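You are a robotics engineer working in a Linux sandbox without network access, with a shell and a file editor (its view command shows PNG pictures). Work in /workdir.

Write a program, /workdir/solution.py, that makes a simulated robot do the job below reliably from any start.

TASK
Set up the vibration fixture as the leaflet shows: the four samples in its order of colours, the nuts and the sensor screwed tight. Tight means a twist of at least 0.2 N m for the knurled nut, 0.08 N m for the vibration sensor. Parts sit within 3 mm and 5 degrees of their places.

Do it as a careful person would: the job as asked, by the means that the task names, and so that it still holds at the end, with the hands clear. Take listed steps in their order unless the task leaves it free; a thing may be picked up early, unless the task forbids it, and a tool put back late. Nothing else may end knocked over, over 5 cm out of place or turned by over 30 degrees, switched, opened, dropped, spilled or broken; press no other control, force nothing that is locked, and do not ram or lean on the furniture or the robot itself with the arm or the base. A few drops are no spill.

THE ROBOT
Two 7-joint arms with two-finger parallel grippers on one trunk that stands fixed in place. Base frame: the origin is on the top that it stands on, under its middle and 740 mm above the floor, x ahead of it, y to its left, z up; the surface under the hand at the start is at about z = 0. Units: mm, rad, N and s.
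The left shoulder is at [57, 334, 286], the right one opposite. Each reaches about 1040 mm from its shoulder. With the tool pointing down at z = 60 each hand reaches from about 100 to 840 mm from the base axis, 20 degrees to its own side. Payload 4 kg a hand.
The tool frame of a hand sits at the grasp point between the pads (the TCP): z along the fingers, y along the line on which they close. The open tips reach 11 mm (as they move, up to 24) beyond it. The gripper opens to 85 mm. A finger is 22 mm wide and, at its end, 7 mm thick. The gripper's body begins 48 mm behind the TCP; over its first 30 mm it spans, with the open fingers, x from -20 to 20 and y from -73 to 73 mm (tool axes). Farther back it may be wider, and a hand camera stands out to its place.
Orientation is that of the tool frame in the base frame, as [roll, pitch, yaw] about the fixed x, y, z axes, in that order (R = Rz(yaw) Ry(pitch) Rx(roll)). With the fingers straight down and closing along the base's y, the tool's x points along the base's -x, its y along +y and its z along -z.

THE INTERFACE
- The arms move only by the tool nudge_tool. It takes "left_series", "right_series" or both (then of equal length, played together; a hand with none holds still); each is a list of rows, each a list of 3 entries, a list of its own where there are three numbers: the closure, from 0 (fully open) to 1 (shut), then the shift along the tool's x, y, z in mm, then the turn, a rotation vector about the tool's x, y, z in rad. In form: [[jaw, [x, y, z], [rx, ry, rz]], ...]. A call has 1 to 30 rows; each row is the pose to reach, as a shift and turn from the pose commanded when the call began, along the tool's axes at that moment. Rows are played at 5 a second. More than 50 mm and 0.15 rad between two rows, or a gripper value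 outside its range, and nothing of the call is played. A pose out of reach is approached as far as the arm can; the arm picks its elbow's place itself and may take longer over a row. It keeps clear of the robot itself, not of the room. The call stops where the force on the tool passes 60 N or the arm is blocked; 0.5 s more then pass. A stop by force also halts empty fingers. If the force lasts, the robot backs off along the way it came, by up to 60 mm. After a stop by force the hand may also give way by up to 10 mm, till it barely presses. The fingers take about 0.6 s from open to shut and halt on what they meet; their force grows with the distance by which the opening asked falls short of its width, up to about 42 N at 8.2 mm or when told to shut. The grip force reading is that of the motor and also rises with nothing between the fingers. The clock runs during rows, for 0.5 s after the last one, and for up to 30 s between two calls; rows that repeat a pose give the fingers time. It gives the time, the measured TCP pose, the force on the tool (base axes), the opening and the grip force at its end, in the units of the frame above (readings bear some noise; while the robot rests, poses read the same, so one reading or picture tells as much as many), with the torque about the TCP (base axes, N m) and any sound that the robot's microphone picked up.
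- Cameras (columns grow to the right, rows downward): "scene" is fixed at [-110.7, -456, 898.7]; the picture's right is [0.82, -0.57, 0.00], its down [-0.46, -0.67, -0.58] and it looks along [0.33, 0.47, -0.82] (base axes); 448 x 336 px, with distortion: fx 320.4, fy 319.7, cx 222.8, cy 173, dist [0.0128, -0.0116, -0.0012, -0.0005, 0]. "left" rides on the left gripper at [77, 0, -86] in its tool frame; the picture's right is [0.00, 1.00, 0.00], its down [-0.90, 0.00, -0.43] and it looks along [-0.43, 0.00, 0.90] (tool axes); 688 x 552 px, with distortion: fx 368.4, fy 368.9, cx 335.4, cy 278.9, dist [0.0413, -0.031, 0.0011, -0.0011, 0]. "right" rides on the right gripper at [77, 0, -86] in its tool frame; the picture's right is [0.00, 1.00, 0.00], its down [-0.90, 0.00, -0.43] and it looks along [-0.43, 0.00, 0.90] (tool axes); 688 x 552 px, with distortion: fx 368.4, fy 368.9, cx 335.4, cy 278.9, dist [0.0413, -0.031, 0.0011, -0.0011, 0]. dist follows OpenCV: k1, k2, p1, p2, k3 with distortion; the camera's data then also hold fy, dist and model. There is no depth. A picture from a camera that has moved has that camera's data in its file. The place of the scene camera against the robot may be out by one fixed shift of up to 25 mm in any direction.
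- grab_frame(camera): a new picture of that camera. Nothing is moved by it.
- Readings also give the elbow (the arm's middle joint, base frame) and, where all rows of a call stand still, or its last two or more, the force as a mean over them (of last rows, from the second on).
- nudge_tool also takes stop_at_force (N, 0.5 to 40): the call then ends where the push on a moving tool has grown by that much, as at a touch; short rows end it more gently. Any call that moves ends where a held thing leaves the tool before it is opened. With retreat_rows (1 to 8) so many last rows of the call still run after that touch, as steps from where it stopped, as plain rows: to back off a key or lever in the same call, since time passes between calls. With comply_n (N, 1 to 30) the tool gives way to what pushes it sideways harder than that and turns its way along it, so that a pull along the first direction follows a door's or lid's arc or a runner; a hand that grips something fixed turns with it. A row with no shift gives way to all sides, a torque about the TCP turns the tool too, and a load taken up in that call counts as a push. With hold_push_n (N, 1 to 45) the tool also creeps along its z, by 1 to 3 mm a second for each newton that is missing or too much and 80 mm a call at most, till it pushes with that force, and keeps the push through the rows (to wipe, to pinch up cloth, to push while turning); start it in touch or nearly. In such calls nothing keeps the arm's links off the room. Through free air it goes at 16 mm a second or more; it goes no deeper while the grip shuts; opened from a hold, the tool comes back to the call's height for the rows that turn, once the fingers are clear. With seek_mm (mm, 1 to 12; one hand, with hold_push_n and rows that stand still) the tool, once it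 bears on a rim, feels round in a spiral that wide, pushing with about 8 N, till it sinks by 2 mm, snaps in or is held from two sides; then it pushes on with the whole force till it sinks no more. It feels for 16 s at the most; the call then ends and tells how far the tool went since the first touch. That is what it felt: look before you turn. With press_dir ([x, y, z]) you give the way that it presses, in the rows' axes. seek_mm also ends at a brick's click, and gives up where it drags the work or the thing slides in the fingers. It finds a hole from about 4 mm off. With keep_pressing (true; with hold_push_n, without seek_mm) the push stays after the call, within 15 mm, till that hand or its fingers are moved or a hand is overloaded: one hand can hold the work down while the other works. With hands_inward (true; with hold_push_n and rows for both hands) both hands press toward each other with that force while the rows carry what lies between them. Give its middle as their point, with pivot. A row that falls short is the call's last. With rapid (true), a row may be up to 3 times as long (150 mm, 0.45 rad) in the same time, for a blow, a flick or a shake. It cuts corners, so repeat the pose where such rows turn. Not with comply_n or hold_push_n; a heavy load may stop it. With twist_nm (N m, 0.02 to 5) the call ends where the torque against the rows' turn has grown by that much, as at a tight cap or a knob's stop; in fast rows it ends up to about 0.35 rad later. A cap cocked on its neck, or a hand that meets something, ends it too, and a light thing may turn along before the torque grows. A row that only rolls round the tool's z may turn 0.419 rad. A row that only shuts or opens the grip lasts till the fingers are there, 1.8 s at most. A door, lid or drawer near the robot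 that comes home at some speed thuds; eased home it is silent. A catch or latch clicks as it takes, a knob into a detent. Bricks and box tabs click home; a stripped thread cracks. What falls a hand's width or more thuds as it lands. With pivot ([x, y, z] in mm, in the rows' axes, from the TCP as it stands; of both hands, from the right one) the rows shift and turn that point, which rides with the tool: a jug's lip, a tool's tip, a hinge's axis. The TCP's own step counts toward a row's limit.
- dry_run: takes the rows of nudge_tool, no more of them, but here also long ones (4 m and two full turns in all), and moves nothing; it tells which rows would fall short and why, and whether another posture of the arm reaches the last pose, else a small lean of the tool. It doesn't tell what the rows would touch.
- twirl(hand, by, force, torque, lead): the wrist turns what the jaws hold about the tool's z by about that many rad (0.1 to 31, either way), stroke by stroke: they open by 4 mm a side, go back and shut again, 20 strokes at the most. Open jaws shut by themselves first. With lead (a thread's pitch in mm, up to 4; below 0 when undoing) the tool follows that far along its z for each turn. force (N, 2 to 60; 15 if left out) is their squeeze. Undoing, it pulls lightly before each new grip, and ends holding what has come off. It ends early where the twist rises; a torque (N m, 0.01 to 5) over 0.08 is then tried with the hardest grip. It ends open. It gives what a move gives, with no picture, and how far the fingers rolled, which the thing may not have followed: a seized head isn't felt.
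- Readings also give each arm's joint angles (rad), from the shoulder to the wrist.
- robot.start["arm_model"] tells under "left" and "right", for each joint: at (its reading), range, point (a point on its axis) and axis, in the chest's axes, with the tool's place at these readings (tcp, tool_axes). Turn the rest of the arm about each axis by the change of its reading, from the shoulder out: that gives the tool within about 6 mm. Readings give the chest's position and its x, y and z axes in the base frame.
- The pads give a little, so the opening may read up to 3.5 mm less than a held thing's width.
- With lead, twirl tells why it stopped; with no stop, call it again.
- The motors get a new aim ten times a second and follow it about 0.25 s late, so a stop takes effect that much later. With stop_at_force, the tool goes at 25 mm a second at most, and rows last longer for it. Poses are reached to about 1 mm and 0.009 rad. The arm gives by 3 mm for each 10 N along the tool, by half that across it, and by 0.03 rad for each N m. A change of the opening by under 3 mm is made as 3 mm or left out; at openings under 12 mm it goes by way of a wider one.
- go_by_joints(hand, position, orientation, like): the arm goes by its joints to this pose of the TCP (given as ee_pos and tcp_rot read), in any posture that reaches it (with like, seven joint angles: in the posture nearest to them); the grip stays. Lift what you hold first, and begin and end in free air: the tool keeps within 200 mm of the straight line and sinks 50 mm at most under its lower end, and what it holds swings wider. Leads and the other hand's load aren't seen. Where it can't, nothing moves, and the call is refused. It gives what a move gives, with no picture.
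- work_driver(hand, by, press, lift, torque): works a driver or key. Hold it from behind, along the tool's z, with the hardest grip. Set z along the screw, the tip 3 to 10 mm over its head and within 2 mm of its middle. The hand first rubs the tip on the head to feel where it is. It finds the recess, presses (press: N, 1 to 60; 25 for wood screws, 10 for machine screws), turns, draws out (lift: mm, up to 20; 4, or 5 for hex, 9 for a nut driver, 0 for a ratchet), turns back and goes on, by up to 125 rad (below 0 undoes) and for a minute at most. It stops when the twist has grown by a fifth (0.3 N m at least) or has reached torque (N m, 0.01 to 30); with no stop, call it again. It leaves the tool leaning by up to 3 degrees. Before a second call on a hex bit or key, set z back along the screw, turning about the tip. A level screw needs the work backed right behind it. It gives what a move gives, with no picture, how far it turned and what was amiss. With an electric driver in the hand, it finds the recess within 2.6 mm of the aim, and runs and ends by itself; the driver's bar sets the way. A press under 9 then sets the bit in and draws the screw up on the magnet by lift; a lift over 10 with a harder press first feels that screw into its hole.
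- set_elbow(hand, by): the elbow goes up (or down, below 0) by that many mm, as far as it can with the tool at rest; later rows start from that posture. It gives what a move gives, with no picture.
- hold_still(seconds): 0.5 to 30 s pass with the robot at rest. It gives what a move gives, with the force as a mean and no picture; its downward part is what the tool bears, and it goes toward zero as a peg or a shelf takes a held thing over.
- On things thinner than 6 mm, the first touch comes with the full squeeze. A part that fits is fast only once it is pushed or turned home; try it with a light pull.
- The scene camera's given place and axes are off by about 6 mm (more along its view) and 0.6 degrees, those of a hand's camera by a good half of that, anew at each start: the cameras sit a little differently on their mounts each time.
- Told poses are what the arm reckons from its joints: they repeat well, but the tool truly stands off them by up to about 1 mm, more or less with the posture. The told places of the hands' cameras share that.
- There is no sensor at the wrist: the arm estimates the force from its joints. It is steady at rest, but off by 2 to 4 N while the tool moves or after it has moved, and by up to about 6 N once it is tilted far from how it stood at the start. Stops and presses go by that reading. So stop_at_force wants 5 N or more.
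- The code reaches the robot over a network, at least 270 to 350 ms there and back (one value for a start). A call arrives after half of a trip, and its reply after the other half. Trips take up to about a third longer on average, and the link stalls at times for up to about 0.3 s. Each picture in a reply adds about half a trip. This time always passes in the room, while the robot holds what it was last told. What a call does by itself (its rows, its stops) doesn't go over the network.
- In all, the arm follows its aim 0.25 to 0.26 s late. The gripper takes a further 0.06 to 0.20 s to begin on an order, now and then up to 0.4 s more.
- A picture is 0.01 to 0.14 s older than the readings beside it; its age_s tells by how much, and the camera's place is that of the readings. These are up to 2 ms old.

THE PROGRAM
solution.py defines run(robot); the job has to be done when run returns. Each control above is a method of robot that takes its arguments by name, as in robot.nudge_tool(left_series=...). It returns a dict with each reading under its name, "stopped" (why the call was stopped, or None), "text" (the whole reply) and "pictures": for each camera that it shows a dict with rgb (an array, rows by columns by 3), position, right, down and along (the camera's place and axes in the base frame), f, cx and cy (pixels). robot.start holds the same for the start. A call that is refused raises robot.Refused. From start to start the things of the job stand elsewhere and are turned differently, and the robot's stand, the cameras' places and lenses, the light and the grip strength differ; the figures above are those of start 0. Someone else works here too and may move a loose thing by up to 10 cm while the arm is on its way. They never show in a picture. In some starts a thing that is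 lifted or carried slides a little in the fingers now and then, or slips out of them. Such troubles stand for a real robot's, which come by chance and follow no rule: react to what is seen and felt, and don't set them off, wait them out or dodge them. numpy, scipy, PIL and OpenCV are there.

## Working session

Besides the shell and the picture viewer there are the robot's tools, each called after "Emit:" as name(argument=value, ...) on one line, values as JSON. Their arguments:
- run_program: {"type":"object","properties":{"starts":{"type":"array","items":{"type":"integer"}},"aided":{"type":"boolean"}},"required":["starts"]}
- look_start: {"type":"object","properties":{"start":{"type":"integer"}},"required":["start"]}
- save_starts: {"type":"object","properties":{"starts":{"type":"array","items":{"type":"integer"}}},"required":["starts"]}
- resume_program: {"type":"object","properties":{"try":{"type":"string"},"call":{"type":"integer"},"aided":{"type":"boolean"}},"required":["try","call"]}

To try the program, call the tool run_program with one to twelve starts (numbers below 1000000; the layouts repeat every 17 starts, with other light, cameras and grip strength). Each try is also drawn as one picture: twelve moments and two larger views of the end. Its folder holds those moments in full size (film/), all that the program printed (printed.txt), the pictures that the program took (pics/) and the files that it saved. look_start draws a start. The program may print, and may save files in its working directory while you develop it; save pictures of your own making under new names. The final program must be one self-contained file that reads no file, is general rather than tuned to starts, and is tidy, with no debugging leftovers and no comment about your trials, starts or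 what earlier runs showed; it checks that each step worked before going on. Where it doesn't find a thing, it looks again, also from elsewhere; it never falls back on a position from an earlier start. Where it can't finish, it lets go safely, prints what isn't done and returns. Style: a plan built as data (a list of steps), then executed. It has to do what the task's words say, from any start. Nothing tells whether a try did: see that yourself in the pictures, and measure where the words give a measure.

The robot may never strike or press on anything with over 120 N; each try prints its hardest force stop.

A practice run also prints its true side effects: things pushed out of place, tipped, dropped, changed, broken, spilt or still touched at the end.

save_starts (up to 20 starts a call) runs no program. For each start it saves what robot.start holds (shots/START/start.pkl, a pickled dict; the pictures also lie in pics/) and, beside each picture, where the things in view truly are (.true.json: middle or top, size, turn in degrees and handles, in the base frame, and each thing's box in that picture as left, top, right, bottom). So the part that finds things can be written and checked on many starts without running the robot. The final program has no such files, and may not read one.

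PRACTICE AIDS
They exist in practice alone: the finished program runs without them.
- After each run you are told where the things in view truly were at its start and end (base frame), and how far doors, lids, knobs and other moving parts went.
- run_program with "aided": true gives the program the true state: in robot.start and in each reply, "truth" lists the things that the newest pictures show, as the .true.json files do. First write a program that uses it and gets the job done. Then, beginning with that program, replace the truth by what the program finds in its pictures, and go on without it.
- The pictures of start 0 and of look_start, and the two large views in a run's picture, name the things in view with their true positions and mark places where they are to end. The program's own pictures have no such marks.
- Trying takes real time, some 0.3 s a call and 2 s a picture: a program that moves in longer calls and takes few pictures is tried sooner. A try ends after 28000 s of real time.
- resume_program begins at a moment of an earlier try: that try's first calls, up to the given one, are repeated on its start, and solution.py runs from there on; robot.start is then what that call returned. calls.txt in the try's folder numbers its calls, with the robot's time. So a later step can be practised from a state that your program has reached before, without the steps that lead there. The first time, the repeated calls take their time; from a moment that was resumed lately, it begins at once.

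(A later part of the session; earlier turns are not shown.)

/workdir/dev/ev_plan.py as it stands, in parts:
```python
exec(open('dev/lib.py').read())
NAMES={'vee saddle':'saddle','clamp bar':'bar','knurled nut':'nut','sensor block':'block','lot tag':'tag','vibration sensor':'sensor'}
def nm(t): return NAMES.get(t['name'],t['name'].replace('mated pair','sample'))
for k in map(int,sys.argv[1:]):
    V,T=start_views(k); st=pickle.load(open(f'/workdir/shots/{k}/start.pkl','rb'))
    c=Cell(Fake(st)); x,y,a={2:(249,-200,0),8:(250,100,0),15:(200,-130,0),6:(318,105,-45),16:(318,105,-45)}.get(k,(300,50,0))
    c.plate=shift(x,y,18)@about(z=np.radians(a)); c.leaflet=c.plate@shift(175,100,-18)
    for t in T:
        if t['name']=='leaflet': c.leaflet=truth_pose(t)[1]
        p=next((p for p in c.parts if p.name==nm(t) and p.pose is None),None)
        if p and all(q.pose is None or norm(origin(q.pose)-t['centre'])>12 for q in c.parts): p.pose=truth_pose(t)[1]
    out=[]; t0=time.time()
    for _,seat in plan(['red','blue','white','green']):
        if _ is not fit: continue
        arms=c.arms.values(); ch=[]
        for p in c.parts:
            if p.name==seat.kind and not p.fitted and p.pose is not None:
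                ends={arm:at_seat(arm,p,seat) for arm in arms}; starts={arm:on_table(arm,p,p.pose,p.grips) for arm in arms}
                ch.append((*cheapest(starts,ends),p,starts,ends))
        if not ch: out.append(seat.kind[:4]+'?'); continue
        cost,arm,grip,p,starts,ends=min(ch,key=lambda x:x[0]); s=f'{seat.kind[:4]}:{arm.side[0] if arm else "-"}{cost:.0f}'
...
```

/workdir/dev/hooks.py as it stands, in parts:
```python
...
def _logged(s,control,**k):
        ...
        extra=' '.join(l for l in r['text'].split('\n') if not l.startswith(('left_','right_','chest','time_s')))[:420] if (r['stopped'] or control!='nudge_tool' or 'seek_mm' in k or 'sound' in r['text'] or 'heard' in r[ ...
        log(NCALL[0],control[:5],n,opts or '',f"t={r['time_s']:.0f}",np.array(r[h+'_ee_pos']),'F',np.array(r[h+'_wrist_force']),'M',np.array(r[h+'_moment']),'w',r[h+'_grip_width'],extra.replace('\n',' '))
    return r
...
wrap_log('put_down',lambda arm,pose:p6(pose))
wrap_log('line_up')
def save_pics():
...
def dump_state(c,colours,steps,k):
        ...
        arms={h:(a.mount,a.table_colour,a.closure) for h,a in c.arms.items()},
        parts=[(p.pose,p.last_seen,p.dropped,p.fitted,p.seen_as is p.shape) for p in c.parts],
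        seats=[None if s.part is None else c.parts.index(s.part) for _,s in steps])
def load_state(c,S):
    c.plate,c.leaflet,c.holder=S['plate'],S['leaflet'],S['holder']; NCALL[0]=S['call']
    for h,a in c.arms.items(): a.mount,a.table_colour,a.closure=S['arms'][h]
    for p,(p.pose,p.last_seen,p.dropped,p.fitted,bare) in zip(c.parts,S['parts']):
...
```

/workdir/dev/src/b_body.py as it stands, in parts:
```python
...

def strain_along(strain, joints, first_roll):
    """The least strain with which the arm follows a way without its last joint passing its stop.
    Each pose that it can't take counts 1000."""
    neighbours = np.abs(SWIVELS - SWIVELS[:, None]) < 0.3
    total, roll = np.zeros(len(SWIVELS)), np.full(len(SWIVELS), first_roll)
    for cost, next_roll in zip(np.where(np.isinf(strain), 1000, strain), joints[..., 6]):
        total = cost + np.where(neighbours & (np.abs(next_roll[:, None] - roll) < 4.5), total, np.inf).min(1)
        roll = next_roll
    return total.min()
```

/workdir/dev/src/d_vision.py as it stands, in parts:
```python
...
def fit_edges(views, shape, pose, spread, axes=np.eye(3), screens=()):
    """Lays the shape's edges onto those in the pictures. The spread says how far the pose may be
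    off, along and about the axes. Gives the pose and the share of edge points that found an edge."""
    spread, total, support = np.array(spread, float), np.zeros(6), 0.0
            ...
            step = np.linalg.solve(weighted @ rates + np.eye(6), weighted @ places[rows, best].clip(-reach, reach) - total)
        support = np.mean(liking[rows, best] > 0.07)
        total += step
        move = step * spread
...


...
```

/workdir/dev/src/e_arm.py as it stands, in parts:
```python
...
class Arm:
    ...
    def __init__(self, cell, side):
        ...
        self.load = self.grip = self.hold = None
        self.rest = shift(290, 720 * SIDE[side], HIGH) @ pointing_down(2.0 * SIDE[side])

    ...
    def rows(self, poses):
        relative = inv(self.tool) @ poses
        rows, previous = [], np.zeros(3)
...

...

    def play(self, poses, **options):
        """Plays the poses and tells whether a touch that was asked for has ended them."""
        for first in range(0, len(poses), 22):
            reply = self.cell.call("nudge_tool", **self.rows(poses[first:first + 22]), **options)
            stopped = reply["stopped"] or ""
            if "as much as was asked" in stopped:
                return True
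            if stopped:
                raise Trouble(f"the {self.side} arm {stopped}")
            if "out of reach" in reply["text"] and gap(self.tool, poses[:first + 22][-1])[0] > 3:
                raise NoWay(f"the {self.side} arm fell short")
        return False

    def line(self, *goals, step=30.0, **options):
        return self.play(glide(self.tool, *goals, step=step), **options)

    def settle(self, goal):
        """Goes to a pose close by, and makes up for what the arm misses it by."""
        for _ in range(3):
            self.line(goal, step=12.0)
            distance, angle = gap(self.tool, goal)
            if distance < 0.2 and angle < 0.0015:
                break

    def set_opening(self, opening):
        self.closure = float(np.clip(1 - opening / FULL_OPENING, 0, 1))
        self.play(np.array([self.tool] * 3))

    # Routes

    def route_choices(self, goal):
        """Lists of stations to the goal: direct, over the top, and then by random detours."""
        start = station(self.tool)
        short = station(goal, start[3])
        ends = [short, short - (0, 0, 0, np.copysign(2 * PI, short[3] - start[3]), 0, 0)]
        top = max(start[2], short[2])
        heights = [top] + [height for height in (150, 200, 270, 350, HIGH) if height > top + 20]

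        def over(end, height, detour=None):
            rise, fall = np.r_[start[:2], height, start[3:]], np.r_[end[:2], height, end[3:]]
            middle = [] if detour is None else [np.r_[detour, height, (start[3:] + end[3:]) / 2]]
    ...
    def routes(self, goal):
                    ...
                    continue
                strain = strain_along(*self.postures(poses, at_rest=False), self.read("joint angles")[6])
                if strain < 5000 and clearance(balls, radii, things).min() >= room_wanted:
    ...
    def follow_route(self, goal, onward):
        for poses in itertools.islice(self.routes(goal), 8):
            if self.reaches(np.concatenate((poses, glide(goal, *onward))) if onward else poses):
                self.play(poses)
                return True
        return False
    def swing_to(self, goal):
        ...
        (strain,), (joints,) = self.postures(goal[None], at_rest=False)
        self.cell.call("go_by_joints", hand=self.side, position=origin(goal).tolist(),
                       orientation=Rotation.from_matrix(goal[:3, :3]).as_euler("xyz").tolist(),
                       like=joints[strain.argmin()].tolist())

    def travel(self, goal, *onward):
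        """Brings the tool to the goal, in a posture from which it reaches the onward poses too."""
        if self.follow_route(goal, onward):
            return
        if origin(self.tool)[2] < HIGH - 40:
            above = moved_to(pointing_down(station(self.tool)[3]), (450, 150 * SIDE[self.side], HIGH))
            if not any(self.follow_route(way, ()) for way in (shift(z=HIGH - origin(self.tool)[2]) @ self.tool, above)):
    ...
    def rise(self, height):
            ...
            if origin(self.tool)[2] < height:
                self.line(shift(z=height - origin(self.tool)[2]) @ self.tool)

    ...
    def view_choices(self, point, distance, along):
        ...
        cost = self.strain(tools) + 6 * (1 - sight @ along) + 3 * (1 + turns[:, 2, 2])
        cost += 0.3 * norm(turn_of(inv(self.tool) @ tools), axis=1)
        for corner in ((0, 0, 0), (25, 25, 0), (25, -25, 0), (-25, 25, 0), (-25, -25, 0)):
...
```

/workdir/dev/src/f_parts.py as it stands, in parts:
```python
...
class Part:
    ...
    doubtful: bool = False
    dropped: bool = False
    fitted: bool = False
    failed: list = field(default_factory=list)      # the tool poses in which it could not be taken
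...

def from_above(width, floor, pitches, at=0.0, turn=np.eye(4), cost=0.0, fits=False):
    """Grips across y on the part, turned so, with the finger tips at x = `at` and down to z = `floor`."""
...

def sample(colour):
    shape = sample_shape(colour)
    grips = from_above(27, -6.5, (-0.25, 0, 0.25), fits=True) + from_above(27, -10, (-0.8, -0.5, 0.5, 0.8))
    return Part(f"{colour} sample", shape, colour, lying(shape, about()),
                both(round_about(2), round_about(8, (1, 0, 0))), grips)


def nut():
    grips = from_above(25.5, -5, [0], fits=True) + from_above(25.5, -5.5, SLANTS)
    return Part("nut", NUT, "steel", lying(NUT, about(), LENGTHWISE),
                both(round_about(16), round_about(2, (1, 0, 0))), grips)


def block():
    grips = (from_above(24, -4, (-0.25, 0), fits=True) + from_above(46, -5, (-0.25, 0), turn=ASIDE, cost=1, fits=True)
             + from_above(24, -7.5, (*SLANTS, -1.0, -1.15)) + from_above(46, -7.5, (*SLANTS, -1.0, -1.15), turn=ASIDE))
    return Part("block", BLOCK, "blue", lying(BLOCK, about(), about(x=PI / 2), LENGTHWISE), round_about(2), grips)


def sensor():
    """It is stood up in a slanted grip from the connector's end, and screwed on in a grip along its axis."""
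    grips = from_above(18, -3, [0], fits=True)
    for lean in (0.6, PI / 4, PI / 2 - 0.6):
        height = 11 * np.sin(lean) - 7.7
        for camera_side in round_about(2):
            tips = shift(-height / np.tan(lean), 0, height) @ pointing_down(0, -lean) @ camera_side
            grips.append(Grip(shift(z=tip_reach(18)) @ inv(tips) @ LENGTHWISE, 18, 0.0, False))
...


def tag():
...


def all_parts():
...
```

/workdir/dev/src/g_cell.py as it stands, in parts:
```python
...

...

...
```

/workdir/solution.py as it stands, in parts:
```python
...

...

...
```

View /workdir/dev/m1.png

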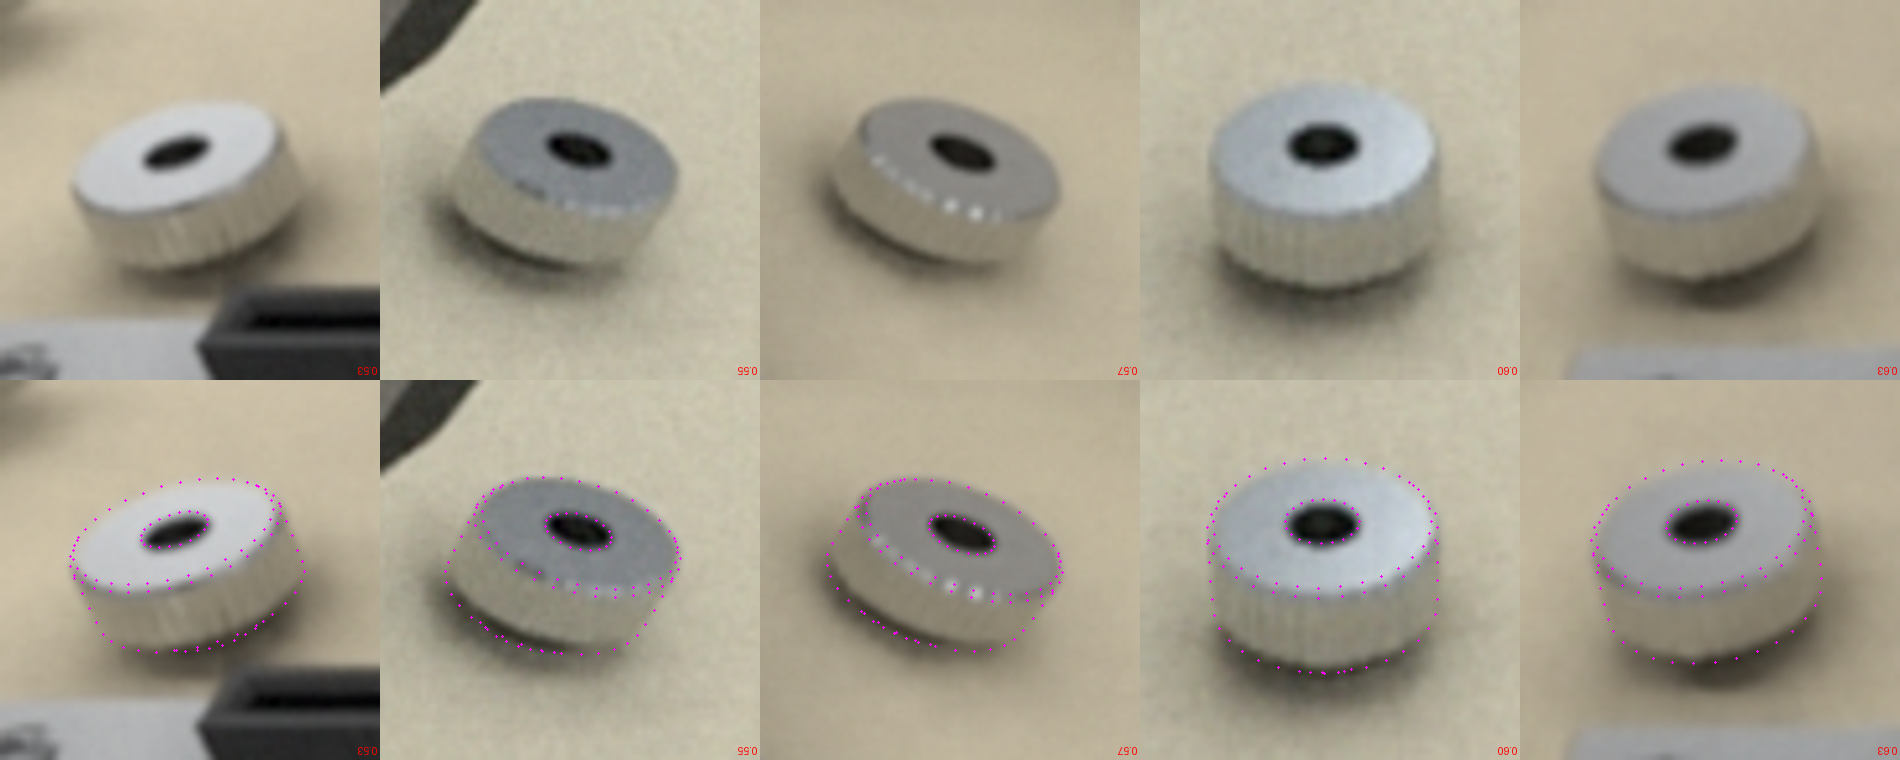

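```bash
cd /workdir && cat > dev/ed.py <<'EOF'
def sub(f,a,b,cnt=1):
    f=[x for x in __import__('glob').glob(f'/workdir/dev/src/{f}_*.py')][0] if len(f)==1 else f
    s=open(f).read(); assert a in s,(f,a); open(f,'w').write(s.replace(a,b,cnt))
def between(f,a,b,new):
    f=[x for x in __import__('glob').glob(f'/workdir/dev/src/{f}_*.py')][0] if len(f)==1 else f
    s=open(f).read(); i=s.index(a); j=s.index(b,i+1) if b else len(s); open(f,'w').write(s[:i]+new+s[j:])
EOF
python3 - <<'EOF'
exec(open('dev/ed.py').read())
between('c','NUT = ','BLOCK =','''NUT = Shape([turned(((12.9, -2.6), (12.2, 7.5)), "steel"), turned(((7.5, -7.5), (7.5, -2.6)), None, 16)],
            [(0, 0, 7.5 * up, 4.0, up) for up in (1, -1)], 2.0)
''')
sub('d','''off, along and about the axes. Gives the pose and the share of edge points that found an edge."""''',
'''off, along and about the axes. Gives the pose and the share of edge points that found an edge,
    with those counted apart that fix the pose along the first axis and along the second."""''')
sub('d','''        support = np.mean(liking[rows, best] > 0.07)
''','''        bearing = np.c_[np.ones(len(rates)), rates[:, :2] ** 2 + 1e-9]
        shares = (liking[rows, best] > 0.07) @ bearing / bearing.sum(0)
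        support = (shares[0] + shares.min()) / 2
''')
sub('g','fit_edges(views, shape, pose, (3, 3, 0, 0, 0, turn), screens=screens)','fit_edges(views, shape, pose, (3, 3, 0, 0, 0, turn), about(z=heading(pose))[:3, :3], screens)')
sub('b','''    return total.min()
''','''    return total.min()
''')
between('b','def strain_along',None,'''def strain_along(strain, joints, first_roll):
    """The least strain with which the arm follows a way without its last joint passing its stop.
    Each pose that it can't take counts 1000; the last one counts much, as the arm is to work there."""
    neighbours = np.abs(SWIVELS - SWIVELS[:, None]) < 0.3
    total, roll = np.zeros(len(SWIVELS)), np.full(len(SWIVELS), first_roll)
    for cost, next_roll in zip(np.where(np.isinf(strain), 1000, strain), joints[..., 6]):
        total = cost + np.where(neighbours & (np.abs(next_roll[:, None] - roll) < 4.5), total, np.inf).min(1)
        roll = next_roll
    return (total + 12 * (cost - cost.min()).clip(max=10)).min()


''')
# arm
sub('e','''        self.rest = shift(''','''        self.aim = self.tool
        self.rest = shift(''')
sub('e','relative = inv(self.tool) @ poses','relative = inv(self.aim) @ poses')
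between('e','    def play(','    # Routes','''    def play(self, poses, **options):
        """Plays the poses and tells whether a touch or a twist that was asked for has ended them.
        Rows count from the commanded pose, `aim`, which the readings only correct little by little."""
        for first in range(0, len(poses), 22):
            piece = poses[first:first + 22]
            reply = self.cell.call("nudge_tool", **self.rows(piece), **options)
            stopped, miss = reply["stopped"] or "", inv(piece[-1]) @ self.tool
            short = "out of reach" in reply["text"]
            self.aim = self.tool if stopped or short else piece[-1] @ frame(0.3 * origin(miss), 0.3 * turn_of(miss))
            if "as much as was asked" in stopped:
                return True
            if stopped:
                raise Trouble(f"the {self.side} arm {stopped}")
            if short and norm(origin(miss)) > 3:
                raise NoWay(f"the {self.side} arm fell short")
        return False

    def line(self, *goals, step=30.0, **options):
        return self.play(glide(self.aim, *goals, step=step), **options)

    def skill(self, control, **arguments):
        reply = self.cell.call(control, hand=self.side, **arguments)
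        self.aim = self.tool
        return reply

    def set_opening(self, opening):
        self.closure = float(np.clip(1 - opening / FULL_OPENING, 0, 1))
        self.play(np.array([self.aim] * 2))

    def ease_elbow(self):
        """Raises the elbow if it has sunk to one side without need."""
        (strain,), _ = self.postures(self.tool[None], at_rest=False)
        wanted = postures(self.side, self.tool[None])[1][0, strain.argmin()]
        if np.isfinite(strain.min()) and wanted[2] > self.read("elbow")[2] + 30:
            with suppress(Trouble):
                self.skill("set_elbow", by=float(wanted[2] - self.read("elbow")[2]))

    def roll_to(self, tools):
        """How far the last joint has to turn for each of these poses."""
        return np.abs(postures(self.side, tools)[0][:, len(SWIVELS) // 2, 6] - self.read("joint angles")[6])

''')
sub('e','''        self.cell.call("go_by_joints", hand=self.side, position=origin(goal).tolist(),
                       orientation=Rotation.from_matrix(goal[:3, :3]).as_euler("xyz").tolist(),
                       like=joints[strain.argmin()].tolist())''','''        self.skill("go_by_joints", position=origin(goal).tolist(), like=joints[strain.argmin()].tolist(),
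                   orientation=Rotation.from_matrix(goal[:3, :3]).as_euler("xyz").tolist())''')
sub('e','''        for poses in itertools.islice(self.routes(goal), 8):
            if self.reaches(np.concatenate((poses, glide(goal, *onward))) if onward else poses):
                self.play(poses)
                return True''','''        self.ease_elbow()
        for poses in itertools.islice(self.routes(goal), 8):
            if self.reaches(np.concatenate((poses, glide(goal, *onward))) if onward else poses):
                self.play(poses)
                self.ease_elbow()
                return True''')
sub('e','cost += 0.3 * norm(turn_of(inv(self.tool) @ tools), axis=1)','cost += 0.3 * self.roll_to(tools)')
sub('e','self.line(shift(z=height - origin(self.tool)[2]) @ self.tool)','self.line(shift(z=height - origin(self.aim)[2]) @ self.aim)')
# parts
sub('f','    dropped: bool = False\n','    handled: bool = False       # if so, it may have come to lie in any way\n')
sub('g','part.dropped','part.handled',5)
between('f','def from_above','ASIDE =','''def from_above(width, floor, pitches, at=0.0, turn=np.eye(4), cost=0.0, fits=False, roll=0.0):
    """Grips across y on the part, turned so, with the finger tips at x = `at` and down to z = `floor`."""
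    tips = [about(x=roll) @ shift(at + 5 * np.sin(pitch), 0, floor + 11 * abs(np.sin(pitch))) @ pointing_down(0, pitch)
            for pitch in pitches]
    return [Grip(shift(z=tip_reach(width)) @ inv(tip) @ turn, width, cost + pitch ** 2 + 3 * abs(roll), fits)
            for tip, pitch in zip(tips, pitches)]


''')
between('f','def sample(','def all_parts','''def sample(colour):
    shape = sample_shape(colour)
    grips = from_above(27, -6.5, (-0.25, 0, 0.25), fits=True) + from_above(27, -10, (-0.8, -0.5, 0.5, 0.8))
    for end, roll in itertools.product((1, -1), (0, -0.4, 0.4)):
        grips += from_above(18, -6, (-0.3 * end, 0, 0.4 * end), 32 * end, cost=2, roll=roll)
        grips += from_above(18, -8, (-0.6 * end, -0.9 * end), 42 * end, cost=2, roll=roll)
    return Part(f"{colour} sample", shape, colour, lying(shape, about()),
                both(round_about(2), round_about(8, (1, 0, 0))), grips)


def nut():
    grips = from_above(25.8, -4, [0], fits=True) + from_above(25.8, -5.5, SLANTS)
    grips += from_above(25.8, -5, (-0.8, 0, 0.8), turn=about(x=PI), cost=1)
    return Part("nut", NUT, "steel", lying(NUT, about(), about(x=PI), LENGTHWISE), round_about(24), grips)


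def block():
    steep = (*SLANTS, -1.0, -1.15)
    grips = (from_above(24, -4, (-0.25, 0), fits=True) + from_above(46, -5, (-0.25, 0), turn=ASIDE, cost=1, fits=True)
             + from_above(24, -7.5, steep) + from_above(46, -7.5, steep, turn=ASIDE))
    return Part("block", BLOCK, "blue", lying(BLOCK, about(), about(x=PI / 2), LENGTHWISE), round_about(2), grips)


def sensor():
    """It is stood up in a slanted grip from the connector's end, and screwed on in a grip along its axis."""
    grips = from_above(18, -3, [0], fits=True)
    for camera_side in round_about(2):
        for lean in (0.6, PI / 4, PI / 2 - 0.6):
            height = 11 * np.sin(lean) - 7.7
            tips = shift(-height / np.tan(lean), 0, height) @ pointing_down(0, -lean) @ camera_side
            grips.append(Grip(shift(z=tip_reach(18)) @ inv(tips) @ LENGTHWISE, 18, 0.0, False))
        turn = camera_side @ shift(-8.5) @ LENGTHWISE
        grips += from_above(18, -6, (-0.3, 0, 0.3), turn=turn)
        grips += from_above(32.5, -7, (0, *SLANTS), turn=camera_side @ ASIDE @ shift(-3.25) @ LENGTHWISE, cost=2)
        grips += from_above(22, -7, SLANTS, turn=camera_side @ shift(3) @ LENGTHWISE, cost=3)
    return Part("sensor", SENSOR, "steel", lying(SENSOR, LENGTHWISE, about()), round_about(6), grips)


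def tag():
    grips = from_above(3, 2, (-0.25, 0), fits=True) + from_above(3, -2, (-0.8, -0.5, 0.3, 0.6), cost=1, fits=True)
    return Part("tag", TAG, "yellow", [shift(z=30.5), *lying(TAG, about(x=PI / 2))], round_about(2), grips, TAG_IN_HOLDER)


''')
EOF
cat > dev/src/h_handling.py <<'EOF'
# ---------------------------------------------------------------------------------------------
# Choosing grips
# ---------------------------------------------------------------------------------------------

Reach = namedtuple("Reach", "cost like opening")
Reach.__doc__ = "How an arm gets at a part in some grip: the turn of the part that it counts on, and how wide it opens."
Move = namedtuple("Move", "cost arm grip stop", defaults=(np.inf, None, None, None))
Move.__doc__ = "A way to take a part, with the pose to put it down in if it can't go to its seat at once."
REGRIP_COST = 6.0


def way_out(tool):
    """From a part on the table: straight up, then back along the fingers."""
    return [tool, shift(z=20) @ tool, shift(z=20) @ tool @ shift(z=-45)]


def reaches(arm, part, pose, grips, way, things, margins):
    """The best Reach for each of the grips in which the arm can follow its way from the part at this pose."""
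    things, found = things + arm.robot_around(), {}
    open_centres, open_radii = hand_balls(FULL_OPENING)
    for grip in grips:
        tools = pose @ part.likes @ inv(grip.hold)
        hands = [hand_balls(grip.width + margin) for margin in margins]
        usable = (tools[:, 2, 2] < -0.38) & ((apply(tools, hands[-1][0])[..., 2] - hands[-1][1]).min(1) > 1)
        if not usable.any():
            continue
        likes, tools = part.likes[usable], tools[usable]
        ways = np.stack(way(tools), 1)
        cost = grip.cost + 0.15 * arm.roll_to(tools) + arm.strain(ways.reshape(-1, 4, 4)).reshape(len(tools), -1).max(1)
        for tool in part.failed:
            near = inv(tool) @ tools
            cost += 4 * ((norm(origin(near), axis=1) < 20) & (norm(turn_of(near), axis=1) < 0.3))
        dense = np.concatenate((ways, (ways[:, 1:] + ways[:, :-1]) / 2), 1)
        when_open = clearance(apply(ways[:, -1], open_centres), open_radii, things, 12.0) - 3
        for extra, (margin, (centres, radii)) in enumerate(zip(margins, hands)):
            balls = apply(dense, centres)
            room = np.minimum(clearance(balls, radii, things, 9.0).min(1), when_open)
            clear = (room > 1.5) & ((balls[..., 2] - radii).min((1, 2)) > 1)
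            total = np.where(clear, cost + extra + 3 * (1 - room / 9) ** 2, np.inf)
            if total.min() < (found[grip].cost if grip in found else np.inf):
                found[grip] = Reach(total.min(), likes[total.argmin()], grip.width + margin)
    return found


def on_table(arm, part, pose, grips):
    return reaches(arm, part, pose, grips, way_out, arm.cell.obstacles(but=[part]), (15, 8))


def at_seat(arm, part, seat):
    """The grips that fit a part are made to pass close by the samples, so these are left out of account."""
    samples = [other for other in arm.cell.parts if other.fitted and "sample" in other.name]
    return reaches(arm, part, arm.cell.plate @ seat.pose, [grip for grip in part.grips if grip.fits], seat.way,
                   arm.cell.obstacles(but=[part, *samples]), (5,))


def cheapest(starts, ends):
    """The best Move between two places, from the arms' reaches at each."""
    return min((Move(starts[arm][grip].cost + ends[arm][grip].cost + 0.7 * (arm is not arm.cell.working), arm, grip)
                for arm in starts for grip in starts[arm] if grip in ends[arm]), key=lambda move: move.cost, default=Move())


def free_poses(cell, part, rests):
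    """For one open place on the table after another, the ways in which the part could lie there."""
    points, things = cell.table_points(), cell.obstacles(but=[part]) + MAST + column("left") + column("right")
    room = clearance(points[:, None], 0.0, things, 200.0)
    cost = norm(points - origin(cell.plate), axis=1) - 4 * room.clip(max=110) + 2 * (190 - points[:, 0]).clip(0)
    cost[(room < 40) | ~cell.on_table(points, part.shape.radius + 60)] = np.inf
    while np.isfinite(cost.min()):
        spot = points[cost.argmin()]
        poses = [shift(*spot[:2]) @ about(z=yaw) @ rest for rest in rests
                 for yaw in part.turns(rest)[::1 + len(part.turns(rest)) // 7]]
        yield [pose for pose in poses if clearance(apply(pose, part.shape.skin), 0.0, things) > 15]
        cost[norm(points - spot, axis=1) < 90] = np.inf


def by_stops(cell, part, starts, ends):
    """The first Move of the best way to the seat on which the part is put down and taken anew, up to three times."""
    grips = {arm: {*sorted(found, key=lambda grip: found[grip].cost)[:4], *ends[arm],
                   *(grip for grip in part.grips if grip.cost < 1 or part.handled and grip.cost < 2)}
             for arm, found in starts.items()}
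    rests = [rest for rest in part.rests if origin(rest)[2] < 30]
    poses, stops, best = [], [], Move()
    for count, more in enumerate(itertools.islice(free_poses(cell, part, rests), 12), 1):
        poses += more
        stops += [{arm: on_table(arm, part, pose, grips[arm]) for arm in starts} for pose in more]
        onward = np.array([cheapest(stop, ends).cost for stop in stops])
        hops = np.array([[cheapest(stop, other).cost for other in stops] for stop in stops]) + REGRIP_COST
        for _ in range(2 * bool(stops)):
            onward = np.minimum(onward, (hops + onward).min(1))
        for pose, stop, rest_of_way in zip(poses, stops, onward):
            move = cheapest(starts, stop)
            if move.cost + REGRIP_COST + rest_of_way < best.cost:
                best = move._replace(cost=move.cost + REGRIP_COST + rest_of_way, stop=pose)
        if count >= 2 and best.cost < 5 * count:
            break
    return best


def next_move(cell, seat):
    """The part to take for this seat, and how."""
    options = []
    for part in cell.at_hand(seat.kind):
        starts = {arm: on_table(arm, part, part.pose, part.grips) for arm in cell.arms.values()}
        ends = {arm: at_seat(arm, part, seat) for arm in starts}
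        if any(starts.values()) and any(ends.values()):
            options.append((cheapest(starts, ends), part, starts, ends))
    for move, part, starts, ends in sorted(options, key=lambda option: option[0].cost):
        if move.cost > REGRIP_COST + 5:
            move = min(move, by_stops(cell, part, starts, ends), key=lambda move: move.cost)
        if move.arm:
            return part, move
    raise NoWay(f"no hand can get at the {seat.kind}")


# ---------------------------------------------------------------------------------------------
# Taking parts and putting them down
# ---------------------------------------------------------------------------------------------

TOUCH = 7.0
SLIDES = [shift(x, 0, z) @ about(y=pitch) for x in (0, -6, 6, -13, 13) for z in (0, 6) for pitch in (0, -0.15, 0.15)]


def holds(arm, grip):
    return -4.5 < arm.opening - grip.width < 2.5


def between_fingers(view, part, hold, slides):
    """The part's pose in the tool frame, sought near `hold`, or None."""
    found = []
    for slide in slides:
        guess = view.tool @ moved_to(slide @ hold, origin(hold) + origin(slide))
        found.append(fit_edges([view], part.seen_as, guess, (2, 1, 1.2, 0.004, 0.04, 0.01), view.tool[:3, :3]))
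        if found[0][1] > 0.62:
            break
    pose, support = max(found, key=lambda one: one[1])
    return inv(view.tool) @ pose if support > 0.45 else None


def look_at_load(arm):
    """Finds how the held part sits in the fingers now. Gives the view."""
    if not holds(arm, arm.grip):
        raise Trouble(f"the {arm.load.name} does not sit in the fingers")
    view = arm.look()
    hold = between_fingers(view, arm.load, arm.hold, SLIDES)
    if hold is None:
        raise Trouble(f"the {arm.load.name} can't be made out in the fingers")
    arm.hold = hold
    return view


def approach(arm, part, grip):
    """Brings the hand over the part and makes sure of its pose. Gives the grip's pose and the opening for it."""
    cell, seen = arm.cell, False
    for _ in range(5):
        reach = on_table(arm, part, part.pose, [grip]).get(grip)
        if reach is None:
            raise Trouble(f"the {part.name} can't be taken as planned")
        low, above, hover = way_out(part.pose @ reach.like @ inv(grip.hold))
        distance, angle = gap(arm.tool, hover)
        if seen and distance < 10 and angle < 0.3:
            return low, reach.opening
        try:
            arm.travel(hover, above, low)
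        except NoWay:
            part.failed.append(low)
            raise
        view, known = arm.look(), cell.lost()
        cell.review(view, part)
        seen = cell.lost() == known
        if not seen:
            cell.search_nearby([view])
        if part.pose is None or gap(part.pose @ reach.like @ inv(grip.hold), low)[0] > 15:
            raise Trouble(f"the {part.name} is no longer where it was")
    raise Trouble(f"the {part.name} does not stay put")


def take(arm, part, grip):
    tool, opening = approach(arm, part, grip)
    low, above, hover = way_out(tool)
    arm.set_opening(opening)
    arm.line(hover, above, step=15.0, stop_at_force=TOUCH + 3)
    blocked = arm.line(low, step=5.0, stop_at_force=TOUCH + 3)
    hold = None if blocked else between_fingers(arm.look(), part, inv(arm.tool) @ part.pose, SLIDES[:1])
    if hold is not None and gap(hold, grip.hold)[0] < 5:
        arm.set_opening(0)
    if arm.closure < 1 or not holds(arm, grip):
        arm.set_opening(opening)
        part.failed.append(low)
        part.lose()
        raise Trouble(f"the {part.name} was not between the fingers as it should be")
    if part.seen_as is not part.shape:
        arm.cell.holder, part.seen_as = part.pose, part.shape
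    arm.load, arm.grip, arm.hold = part, grip, shift(*(origin(hold) - origin(grip.hold)) * (1, 0, 1)) @ grip.hold
    part.pose, part.handled, part.failed = None, True, []
    arm.line(above, hover, step=12.0)
    look_at_load(arm)


def let_go(arm, opening):
    part, arm.load = arm.load, None
    part.pose = arm.tool @ arm.hold
    arm.set_opening(opening)


def back_off(arm):
    """Takes the empty hand away from whatever it is at, and opens it."""
    if origin(arm.tool)[2] < 125:
        with suppress(NoWay):
            arm.line(*way_out(arm.aim)[1:], step=12.0)
    if arm.closure:
        arm.set_opening(FULL_OPENING)


def put_down(arm, pose):
    part, grip = arm.load, arm.grip
    reach = on_table(arm, part, pose, [grip]).get(grip)
    if reach is None:
        raise NoWay(f"the {part.name} can't be put down as planned")
    arm.travel(*way_out(pose @ reach.like @ inv(arm.hold))[::-1])
    look_at_load(arm)
    low, above, hover = way_out(pose @ reach.like @ inv(arm.hold))
    arm.line(hover, above, step=15.0)
    arm.line(shift(z=-1) @ low, step=5.0, stop_at_force=TOUCH)
    let_go(arm, reach.opening)
    part.pose = pose
    back_off(arm)


def put_aside(arm):
    """Puts the held part down on the first open place where that can be done."""
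    part = arm.load
    for rests in (part.rests[:1], part.rests[1:]):
        for poses in itertools.islice(free_poses(arm.cell, part, [rest for rest in rests if origin(rest)[2] < 30]), 8):
            found = [(reach.cost, pose) for pose in poses for reach in on_table(arm, part, pose, [arm.grip]).values()]
            if found:
                with suppress(NoWay):
                    return put_down(arm, min(found, key=lambda one: one[0])[1])
    raise NoWay(f"there is no place to put the {part.name} down")


def fetch(cell, seat):
    """Gets a part for the seat into a hand, in a grip in which it can be fitted. Gives the arm."""
    for _ in range(4):
        part, move = next_move(cell, seat)
        take(move.arm, part, move.grip)
        if move.stop is None:
            return move.arm
        put_down(move.arm, move.stop)
    raise Trouble(f"the {seat.kind} does not come into a good grip")


def recover(cell):
    """After a mishap: leaves the hands empty, open and clear."""
    for arm in cell.arms.values():
        if arm.load is not None:
            arm.set_opening(0)
            if arm.opening < 1.5:
                arm.load.last_seen, arm.load = origin(arm.tool @ arm.hold), None
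            else:
                arm.rise(130)
                put_aside(arm)
        if arm is cell.working:
            back_off(arm)


EOF
cat > dev/src/i_job.py <<'EOF'
# ---------------------------------------------------------------------------------------------
# Fitting parts
# ---------------------------------------------------------------------------------------------

@dataclass(eq=False)
class Seat:
    """A part's place on the fixture."""
    kind: str
    pose: np.ndarray            # in the plate's frame
    depth: float                # how far above its place the part first meets the fixture
    pitch: float = 0.0          # of its thread
    torque: float = 0.0
    base: "Seat" = None         # the part that it sits on, if that is a better guide than the plate
    part: Part = None

    def way(self, tool):
        """The poses that the tool goes through, from the seat outwards."""
        turned_on = [tool @ about(z=angle) for angle in (1.6, 0.8) if self.pitch]
        return [*turned_on, tool, shift(z=self.depth + 20) @ tool]


def seat_in(view, seat):
    """The seat's pose as this very picture shows it."""
    arm, cell = view.arm, view.arm.cell
    screens = [] if arm.load is None else placed(view.tool @ arm.hold, arm.load.shape.boxes)
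    base = seat.base and seat.base.part
    plate, support = fit_edges([view], PLATE, cell.plate, (1.2, 1.2, 0.6, 0.003, 0.003, 0.008), cell.plate[:3, :3],
                               screens + cell.part_boxes())
    plate = plate if support > 0.4 else cell.plate
    if base:
        pose, support = fit_edges([view], base.shape, plate @ seat.base.pose, (0.4, 0.4, 0.1, 0, 0, 0.02),
                                  screens=screens + cell.part_boxes(but=[base]))
        plate = pose @ inv(seat.base.pose) if support > 0.4 else plate
    return plate @ seat.pose


def offset_from_seat(view, seat, guess, spread):
    """Finds the seat's part near `guess`, a pose relative to the seat. Gives the seat's pose and that offset."""
    cell, home = view.arm.cell, seat_in(view, seat)
    pose, support = fit_edges([view], seat.part.shape, home @ guess, spread, home[:3, :3],
                              cell.screens() + cell.part_boxes(but=[seat.part]))
    if support < 0.4:
        raise Trouble(f"the {seat.kind} can't be seen in its place")
    return home, inv(home) @ pose


def line_up(arm, seat, like):
    """Brings the held part just over its seat. Gives the tool's pose with the part at home."""
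    for attempt in range(4):
        home = seat_in(look_at_load(arm), seat) @ like @ inv(arm.hold)
        distance, angle = gap(arm.hold, arm.grip.hold)
        if distance > 6 or angle > 0.2:
            raise Trouble(f"the {seat.kind} has slid in the fingers")
        error = (origin(home) - origin(arm.tool))[:2]
        arm.line(shift(z=seat.depth + 3) @ home, step=8.0)
        if attempt and norm(error) < 1:
            break
    return home


def bring(cell, seat):
    """Brings a part to just over the seat. Gives the arm, and the turn of the part that it counts on."""
    arm = fetch(cell, seat)
    like = at_seat(arm, arm.load, seat)[arm.grip].like
    arm.travel(*seat.way(cell.plate @ seat.pose @ like @ inv(arm.hold))[::-1])
    return arm, like


def leave(arm, seat):
    """Takes the open hand up from the seat and checks that the part is in it."""
    arm.rise(135)
    arm.set_opening(FULL_OPENING)
    guess = inv(arm.cell.plate @ seat.pose) @ seat.part.pose
    _, offset = offset_from_seat(arm.look(), seat, guess, (1.5, 1.5, 0.7, 0.01, 0.01, 0.01))
    if gap(guess, offset)[0] > 2.5:
        raise Trouble(f"the {seat.kind} is not in its place")
    seat.part.fitted = True


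def put_in(cell, seat):
    arm, like = bring(cell, seat)
    for attempt in range(6):
        home = line_up(arm, seat, like)
        aside = shift(*RANDOM.normal(0, 0.5 * (attempt > 1), 2))
        arm.line(shift(z=seat.depth - 3) @ aside @ home, shift(z=-1.5) @ home, step=3.0, stop_at_force=TOUCH)
        if origin(arm.tool)[2] - origin(home)[2] < 2:
            break
        arm.line(shift(z=seat.depth + 8) @ home, step=6.0)
    else:
        raise Trouble(f"the {seat.kind} does not go home")
    seat.part = arm.load
    let_go(arm, arm.grip.width + 5)
    seat.part.pose = cell.plate @ seat.pose @ like
    leave(arm, seat)


# ---------------------------------------------------------------------------------------------
# Screwing
# ---------------------------------------------------------------------------------------------

class Screwing:
    """A hand at a threaded part. Heights are above the seat; angles count clockwise from the hand's first pose."""

    def __init__(self, arm, seat, home, height):
        self.arm, self.seat, self.height, self.angle = arm, seat, height, 0.0
        self.axis, self.hold = origin(home), next(grip for grip in seat.part.grips if grip.fits)
        self.yaw = station(arm.aim)[3]
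        angles = np.arange(-22, 23) * 0.2
        tools = np.array([self.tool(angle, 0) for angle in angles])
        centres, radii = hand_balls(self.hold.width + 9)
        around = [part for part in arm.cell.parts if part.fitted] + [seat.part]
        things = arm.cell.walls() + arm.cell.part_boxes(but=around) + arm.robot_around(at_rest=False)
        rolls = np.unwrap(postures(arm.side, tools)[0][:, len(SWIVELS) // 2, 6])
        rolls += arm.read("joint angles")[6] - rolls[22]
        barred = angles[(clearance(apply(tools, centres), radii, things) < 6) | (np.abs(rolls) > 2.3)]
        self.last = min(barred[barred > 0], default=4.6) - 0.2
        self.first = max(max(barred[barred < 0], default=-4.6) + 0.2, self.last - 4.2)

    def tool(self, angle, height):
        above = height + origin(inv(self.hold.hold))[2]
        return shift(*self.axis) @ shift(z=above) @ pointing_down(self.yaw - angle)

    def roll(self, goal, sink, **options):
        count = int(abs(goal - self.angle) / 0.38) + 1
        shares = np.r_[np.arange(1, count + 1) / count, 1]
        stopped = self.arm.play(np.array([self.tool(self.angle + share * (goal - self.angle), self.height - share * sink)
                                          for share in shares]), **options)
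        self.angle = goal + wrap(self.yaw - station(self.arm.tool)[3] - goal) if stopped else goal
        self.height -= sink
        return stopped

    def wind_back(self):
        self.arm.set_opening(self.hold.width + 9)
        self.arm.line(self.tool(self.angle, self.height))
        self.roll(self.first, 0)

    def stroke(self, most):
        """Turns the part on by one stroke, and by `most` mm at the most."""
        angle = min(self.last - self.angle, 2 * PI * most / self.seat.pitch)
        self.arm.set_opening(self.hold.width - 3)
        stopped = self.roll(self.angle + angle, angle * self.seat.pitch / (2 * PI), twist_nm=0.15)
        self.wind_back()
        return stopped

    def measure(self):
        home, offset = offset_from_seat(self.arm.look(), self.seat, shift(z=self.height), (0.1, 0.1, 1.5, 0, 0, 0))
        self.axis, self.height = origin(home), origin(offset)[2]
        self.seat.part.pose = self.arm.cell.plate @ self.seat.pose @ shift(z=self.height)

    def run_down(self, gap_left):
        for _ in range(12):
            self.measure()
            goal = max(gap_left, self.height - 3)
            if self.height < gap_left + 0.15:
                return
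            while self.height > goal + 0.05:
                self.stroke(self.height - goal)
        raise Trouble(f"the {self.seat.kind} does not run down its thread")


def screw_on(cell, seat):
    """Starts the part on its thread and runs it down to just short of its seat."""
    arm, like = bring(cell, seat)
    home = line_up(arm, seat, like)
    arm.line(shift(z=seat.depth - 3) @ home, step=1.5, stop_at_force=TOUCH)
    seat.part, start = arm.load, arm.aim
    axis = home @ arm.hold
    hand = Screwing(arm, seat, axis, seat.depth)
    angles = np.linspace(0, hand.last, int(hand.last / 0.14) + 2)
    arm.play(np.array([shift(*origin(axis)) @ shift(z=-1 - angle * seat.pitch / (2 * PI)) @ about(z=-angle)
                       @ shift(*-origin(axis)) @ start for angle in angles]))
    hand.angle = hand.last
    let_go(arm, arm.grip.width + 9)
    hand.wind_back()
    hand.run_down(0.6)
    leave(arm, seat)


def tighten(cell, seat):
    part = seat.part
    grip = next(grip for grip in part.grips if grip.fits)
    found = {arm: at_seat(arm, part, seat) for arm in cell.arms.values()}
    arm = cheapest(found, found).arm
    height = origin(inv(cell.plate @ seat.pose) @ part.pose)[2]
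    tool = cell.plate @ seat.pose @ shift(z=height) @ found[arm][grip].like @ inv(grip.hold)
    arm.travel(shift(z=35) @ tool, tool)
    arm.set_opening(grip.width + 12)
    hand = Screwing(arm, seat, cell.plate @ seat.pose, height)
    hand.measure()
    if arm.line(hand.tool(0, hand.height + 20), hand.tool(0, hand.height), step=5.0, stop_at_force=TOUCH + 3):
        raise Trouble(f"the fingers met something on their way to the {seat.kind}")
    for _ in range(8):
        hand.wind_back()
        hand.measure()
        reply = arm.skill("twirl", by=min(hand.last - hand.first, 3.0), force=20, torque=seat.torque, lead=seat.pitch)
        hand.angle = hand.first + 1.5 + wrap(hand.yaw - station(arm.tool)[3] - hand.first - 1.5)
        if reply["stopped"] or "twist" in reply["text"] or "torque" in reply["text"]:
            break
    else:
        raise Trouble(f"the {seat.kind} does not come tight")
    arm.set_opening(grip.width + 9)
    hand.measure()
    leave(arm, seat)


# ---------------------------------------------------------------------------------------------
# The job
# ---------------------------------------------------------------------------------------------

def plan(colours):
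    """The leaflet's steps, each an action and the seat that it is about. A bar rocks on the samples,
    so both of its nuts are run down before either is tightened."""
    rows = (STUD_U, -STUD_U)
    saddles = [Seat("saddle", shift(u, 0, 10) @ ASIDE, STUD_TOP) for u in rows]
    samples = [Seat(f"{colour} sample", shift(0, v, 22.7), 22) for colour, v in zip(colours, VEES)]
    bars = [Seat("bar", shift(u, 0, 37.7) @ ASIDE, STUD_TOP - 31.7) for u in rows]
    nuts = [Seat("nut", shift(u, v, 51.2), STUD_TOP - 43.7, pitch=1.5, torque=0.35) for u, v in STUDS]
    block_seat = Seat("block", shift(*BLOCK_AT, 10) @ ASIDE, 12)
    sensor_seat = Seat("sensor", shift(*BLOCK_AT, 33), 7, pitch=1.0, torque=0.15, base=block_seat)
    tag_seat = Seat("tag", shift(*SLOT_AT, 22.5) @ ASIDE, 15)
    return [*((put_in, seat) for seat in saddles + samples + bars),
            *((screw_on, seat) for seat in nuts),
            *((tighten, seat) for seat in nuts),
            (put_in, block_seat), (screw_on, sensor_seat), (tighten, sensor_seat), (put_in, tag_seat)]


def get_bearings(cell):
    """Finds the plate, calibrates the cameras, reads the leaflet and finds the parts. Gives the colours' order."""
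    for arm in cell.arms.values():
        arm.rise(385)
    views = cell.find_plate()
    cell.find_leaflet(views)
    for arm in sorted(cell.arms.values(), key=lambda arm: arm.parked):
        views += cell.calibrate_camera(arm)
    colours = cell.read_leaflet(views)
    cell.search(cell.table_points(), 440, views)
    return colours


def carry_out(cell, action, seat):
    for tries_left in range(5, -1, -1):
        try:
            return action(cell, seat)
        except Trouble as trouble:
            print(f"{seat.kind}: {trouble}")
            recover(cell)
            if not tries_left:
                raise


EOF
python3 - <<'EOF'
exec(open('/workdir/dev/ed.py').read())
sub('g','''        self.parts = all_parts()
''','''        self.parts = all_parts()
        self.working = None
''')
sub('g','''                arm.other.park()
''','')
sub('g','cost += 1.0 * (not arm.other.parked)','cost += 1.0 * (arm is not self.working)')
sub('g','''    def review(''','''    def at_hand(self, name):
        """The loose parts of this kind. If none is known, the table is searched for them."""
        searches = [self.search_nearby] + [partial(self.search, self.table_points(), distance, []) for distance in (440, 320)]
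        while True:
            parts = [part for part in self.parts if part.name == name and not part.fitted and part.pose is not None]
            if parts:
                return parts
            if not searches:
                raise Trouble(f"no {name} is to be found")
            searches.pop(0)()

    def review(''')
sub('e','''        """Brings the tool to the goal, in a posture from which it reaches the onward poses too."""
''','''        """Brings the tool to the goal, in a posture from which it reaches the onward poses too."""
        if goal is not self.rest:
            self.other.park()
            self.cell.working = self
''')
sub('h','''    for _ in range(4):
        part, move''','''    for _ in range(4):
        if any(part.last_seen is not None for part in cell.lost()):
            cell.search_nearby()
        part, move''')
sub('g','''            self.search(points[norm(points[:, None] - places, axis=2).min(1) < 135], 330, list(views))
''','''            self.search(points[norm(points[:, None] - places, axis=2).min(1) < 135], 330, list(views))
        for part in self.parts:
            part.last_seen = None
''')
sub('g','searches = [self.search_nearby] + [partial(self.search, self.table_points(), distance, []) for distance in (440, 320)]\n        while True:','for distance in (440, 320, None):')
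sub('g','''            if not searches:
                raise Trouble(f"no {name} is to be found")
            searches.pop(0)()
''','''            if distance:
                self.search(self.table_points(), distance, [])
        raise Trouble(f"no {name} is to be found")
''')
f='/workdir/dev/hooks.py'
sub(f,'p.dropped','p.handled',5)
sub(f,"wrap_log('line_up')","""wrap_log('line_up'); wrap_log('recover'); wrap_log('leave')
_m=Screwing.measure
def _m2(s):
    h=s.height; _m(s); log(f'  HEIGHT {h:.2f} -> {s.height:.2f} range {s.first:.1f} {s.last:.1f}')
Screwing.measure=_m2
_nm=next_move
def next_move(c,seat):
    t=time.process_time(); p,m=_nm(c,seat); log(f'  move cost {m.cost:.1f} stop {m.stop is not None} {time.process_time()-t:.0f}s'); return p,m
_s=Cell.search
def _s2(c,*a):
    L=c.lost(); _s(c,*a); log('  SEARCH',[(p.name,None if p.pose is None else origin(p.pose).round().tolist()) for p in L])
Cell.search=_s2
_print=print
def print(*a): log('PRINT',*a); _print(*(str(x)[:110] for x in a))""")
sub(f,"""    log(NCALL[0],control[:5]""","""    extra=extra.replace("left joints allow a turn about the tool's z of",'').replace("right joints allow a turn about the tool's z of",'').replace('the commanded pose now lies on the row\\'s line, as far along as the tool got','')
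        log(NCALL[0],control[:5]""")
sub(f,"    for h,a in c.arms.items(): a.mount","    c.working=next((a for a in c.arms.values() if not a.parked),None)\n    for h,a in c.arms.items(): a.mount")
sub('/workdir/dev/x_steps.py','            action(c,seat)','            carry_out(c,action,seat); save_pics()')
sub('/workdir/dev/ev_plan.py',open('/workdir/dev/ev_plan.py').read(),'''exec(open('dev/lib.py').read())
for k in sys.argv[1:]:
    if k.isdigit(): c=truth_cell(int(k))
    else: c=state_cell(k)
    out=[]; t0=time.time()
    for act,seat in plan(['red','blue','white','green']):
        if act is tighten: continue
        if not any(p.name==seat.kind and not p.fitted and p.pose is not None for p in c.parts): out.append(seat.kind[:4]+'?'); continue
        s=seat.kind[:4]
        try:
            for _ in range(4):
                t=time.time(); p,m=next_move(c,seat); s+=f':{m.arm.side[0]}{p.grips.index(m.grip)}={m.cost:.0f}'+(f'({time.time()-t:.0f}s)' if time.time()-t>3 else '')
                if m.stop is None: break
                p.pose=m.stop; p.handled=True
            if ':' in s[5:] or m.cost>5: out.append(s)
        except Trouble as e:
            p=next(p for p in c.parts if p.name==seat.kind and not p.fitted and p.pose is not None); out.append(s+f' FAIL{origin(p.pose).round()}')
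        p.pose=c.plate@seat.pose; p.fitted=True; seat.part=p
    print(k,' '.join(out),f'{time.time()-t0:.0f}s',flush=True)
''')
open('/workdir/dev/lib.py','a').write('''def state_cell(run,k=0):
    S=pickle.load(open(f'/workdir/runs/{run}/states.pkl','rb'))[k]; P=load_pics(run)
    c=Cell(Fake(min(P,key=lambda p:abs(p['call']-S['call']))['reading']))
    c.plate,c.leaflet,c.holder=S['plate'],S['leaflet'],S['holder']
    for h,a in c.arms.items(): a.mount,a.table_colour,a.closure=S['arms'][h]
    for p,(p.pose,p.last_seen,p.handled,p.fitted,bare) in zip(c.parts,S['parts']):
        if bare: p.seen_as=p.shape
    return c
''')
EOF
(OMP_NUM_THREADS=1 timeout 550 python3 dev/ev_plan.py 0 1 2 3 4 5 6 7 > /tmp/a.txt 2>&1 &  OMP_NUM_THREADS=1 timeout 550 python3 dev/ev_plan.py 8 9 10 11 12 13 14 15 16 >/tmp/b.txt 2>&1; wait); cat /tmp/a.txt /tmp/b.txt
```

```text
0 sens:l20=8:r0=1 8s
1 nut:l2=9:l0=2 nut:l4=9:l0=2 sens:l30=20(6s):r21=8:r0=1 16s
2 nut? sens:r10=21(7s):l21=8:l0=1 14s
3 red :r4=9:r1=1 sens FAIL[318. -87.  10.] 7s
4 bar:l1=6 sens:l5=17(5s):l2=8:r0=1 12s
5 nut:r2=9:r0=2 sens:r21=8:r0=1 9s
6 nut:r4=9:l0=2 nut? sens:l2=8:r0=1 8s
7 nut:l4=9:r0=2 sens:l20=9:r0=1 8s
8 whit FAIL[177. -37.  14.] nut:l0=9:r0=2 nut? sens:l23=16(6s):r21=8:r0=1 14s
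9 blue:l22=13:r1=1 gree:l32=14:l1=1 nut? sens:r6=16(5s):l21=8:l0=1 18s
10 red :r3=9:r1=1 bar:l1=6 nut:l2=9:r0=2 sens:r21=8:r0=1 11s
11 nut? sens:l20=8:r0=1 7s
12 sens:l5=19(6s):r21=8:r0=1 14s
13 blue:r4=9:r1=1 sens:l21=8:l0=1 9s
14 sadd:r7=13:l0=2 nut:l3=9:r0=2 sens:l4=16(5s):l21=8:l0=1 13s
15 blue:r4=9:l1=1 nut FAIL[  86. -111.    8.] nut? sens FAIL[ -18. -328.   10.] 6s
16 nut? bloc:l16=11(5s):l0=1 sens:l24=15(5s):r20=8:r0=1 16s
```

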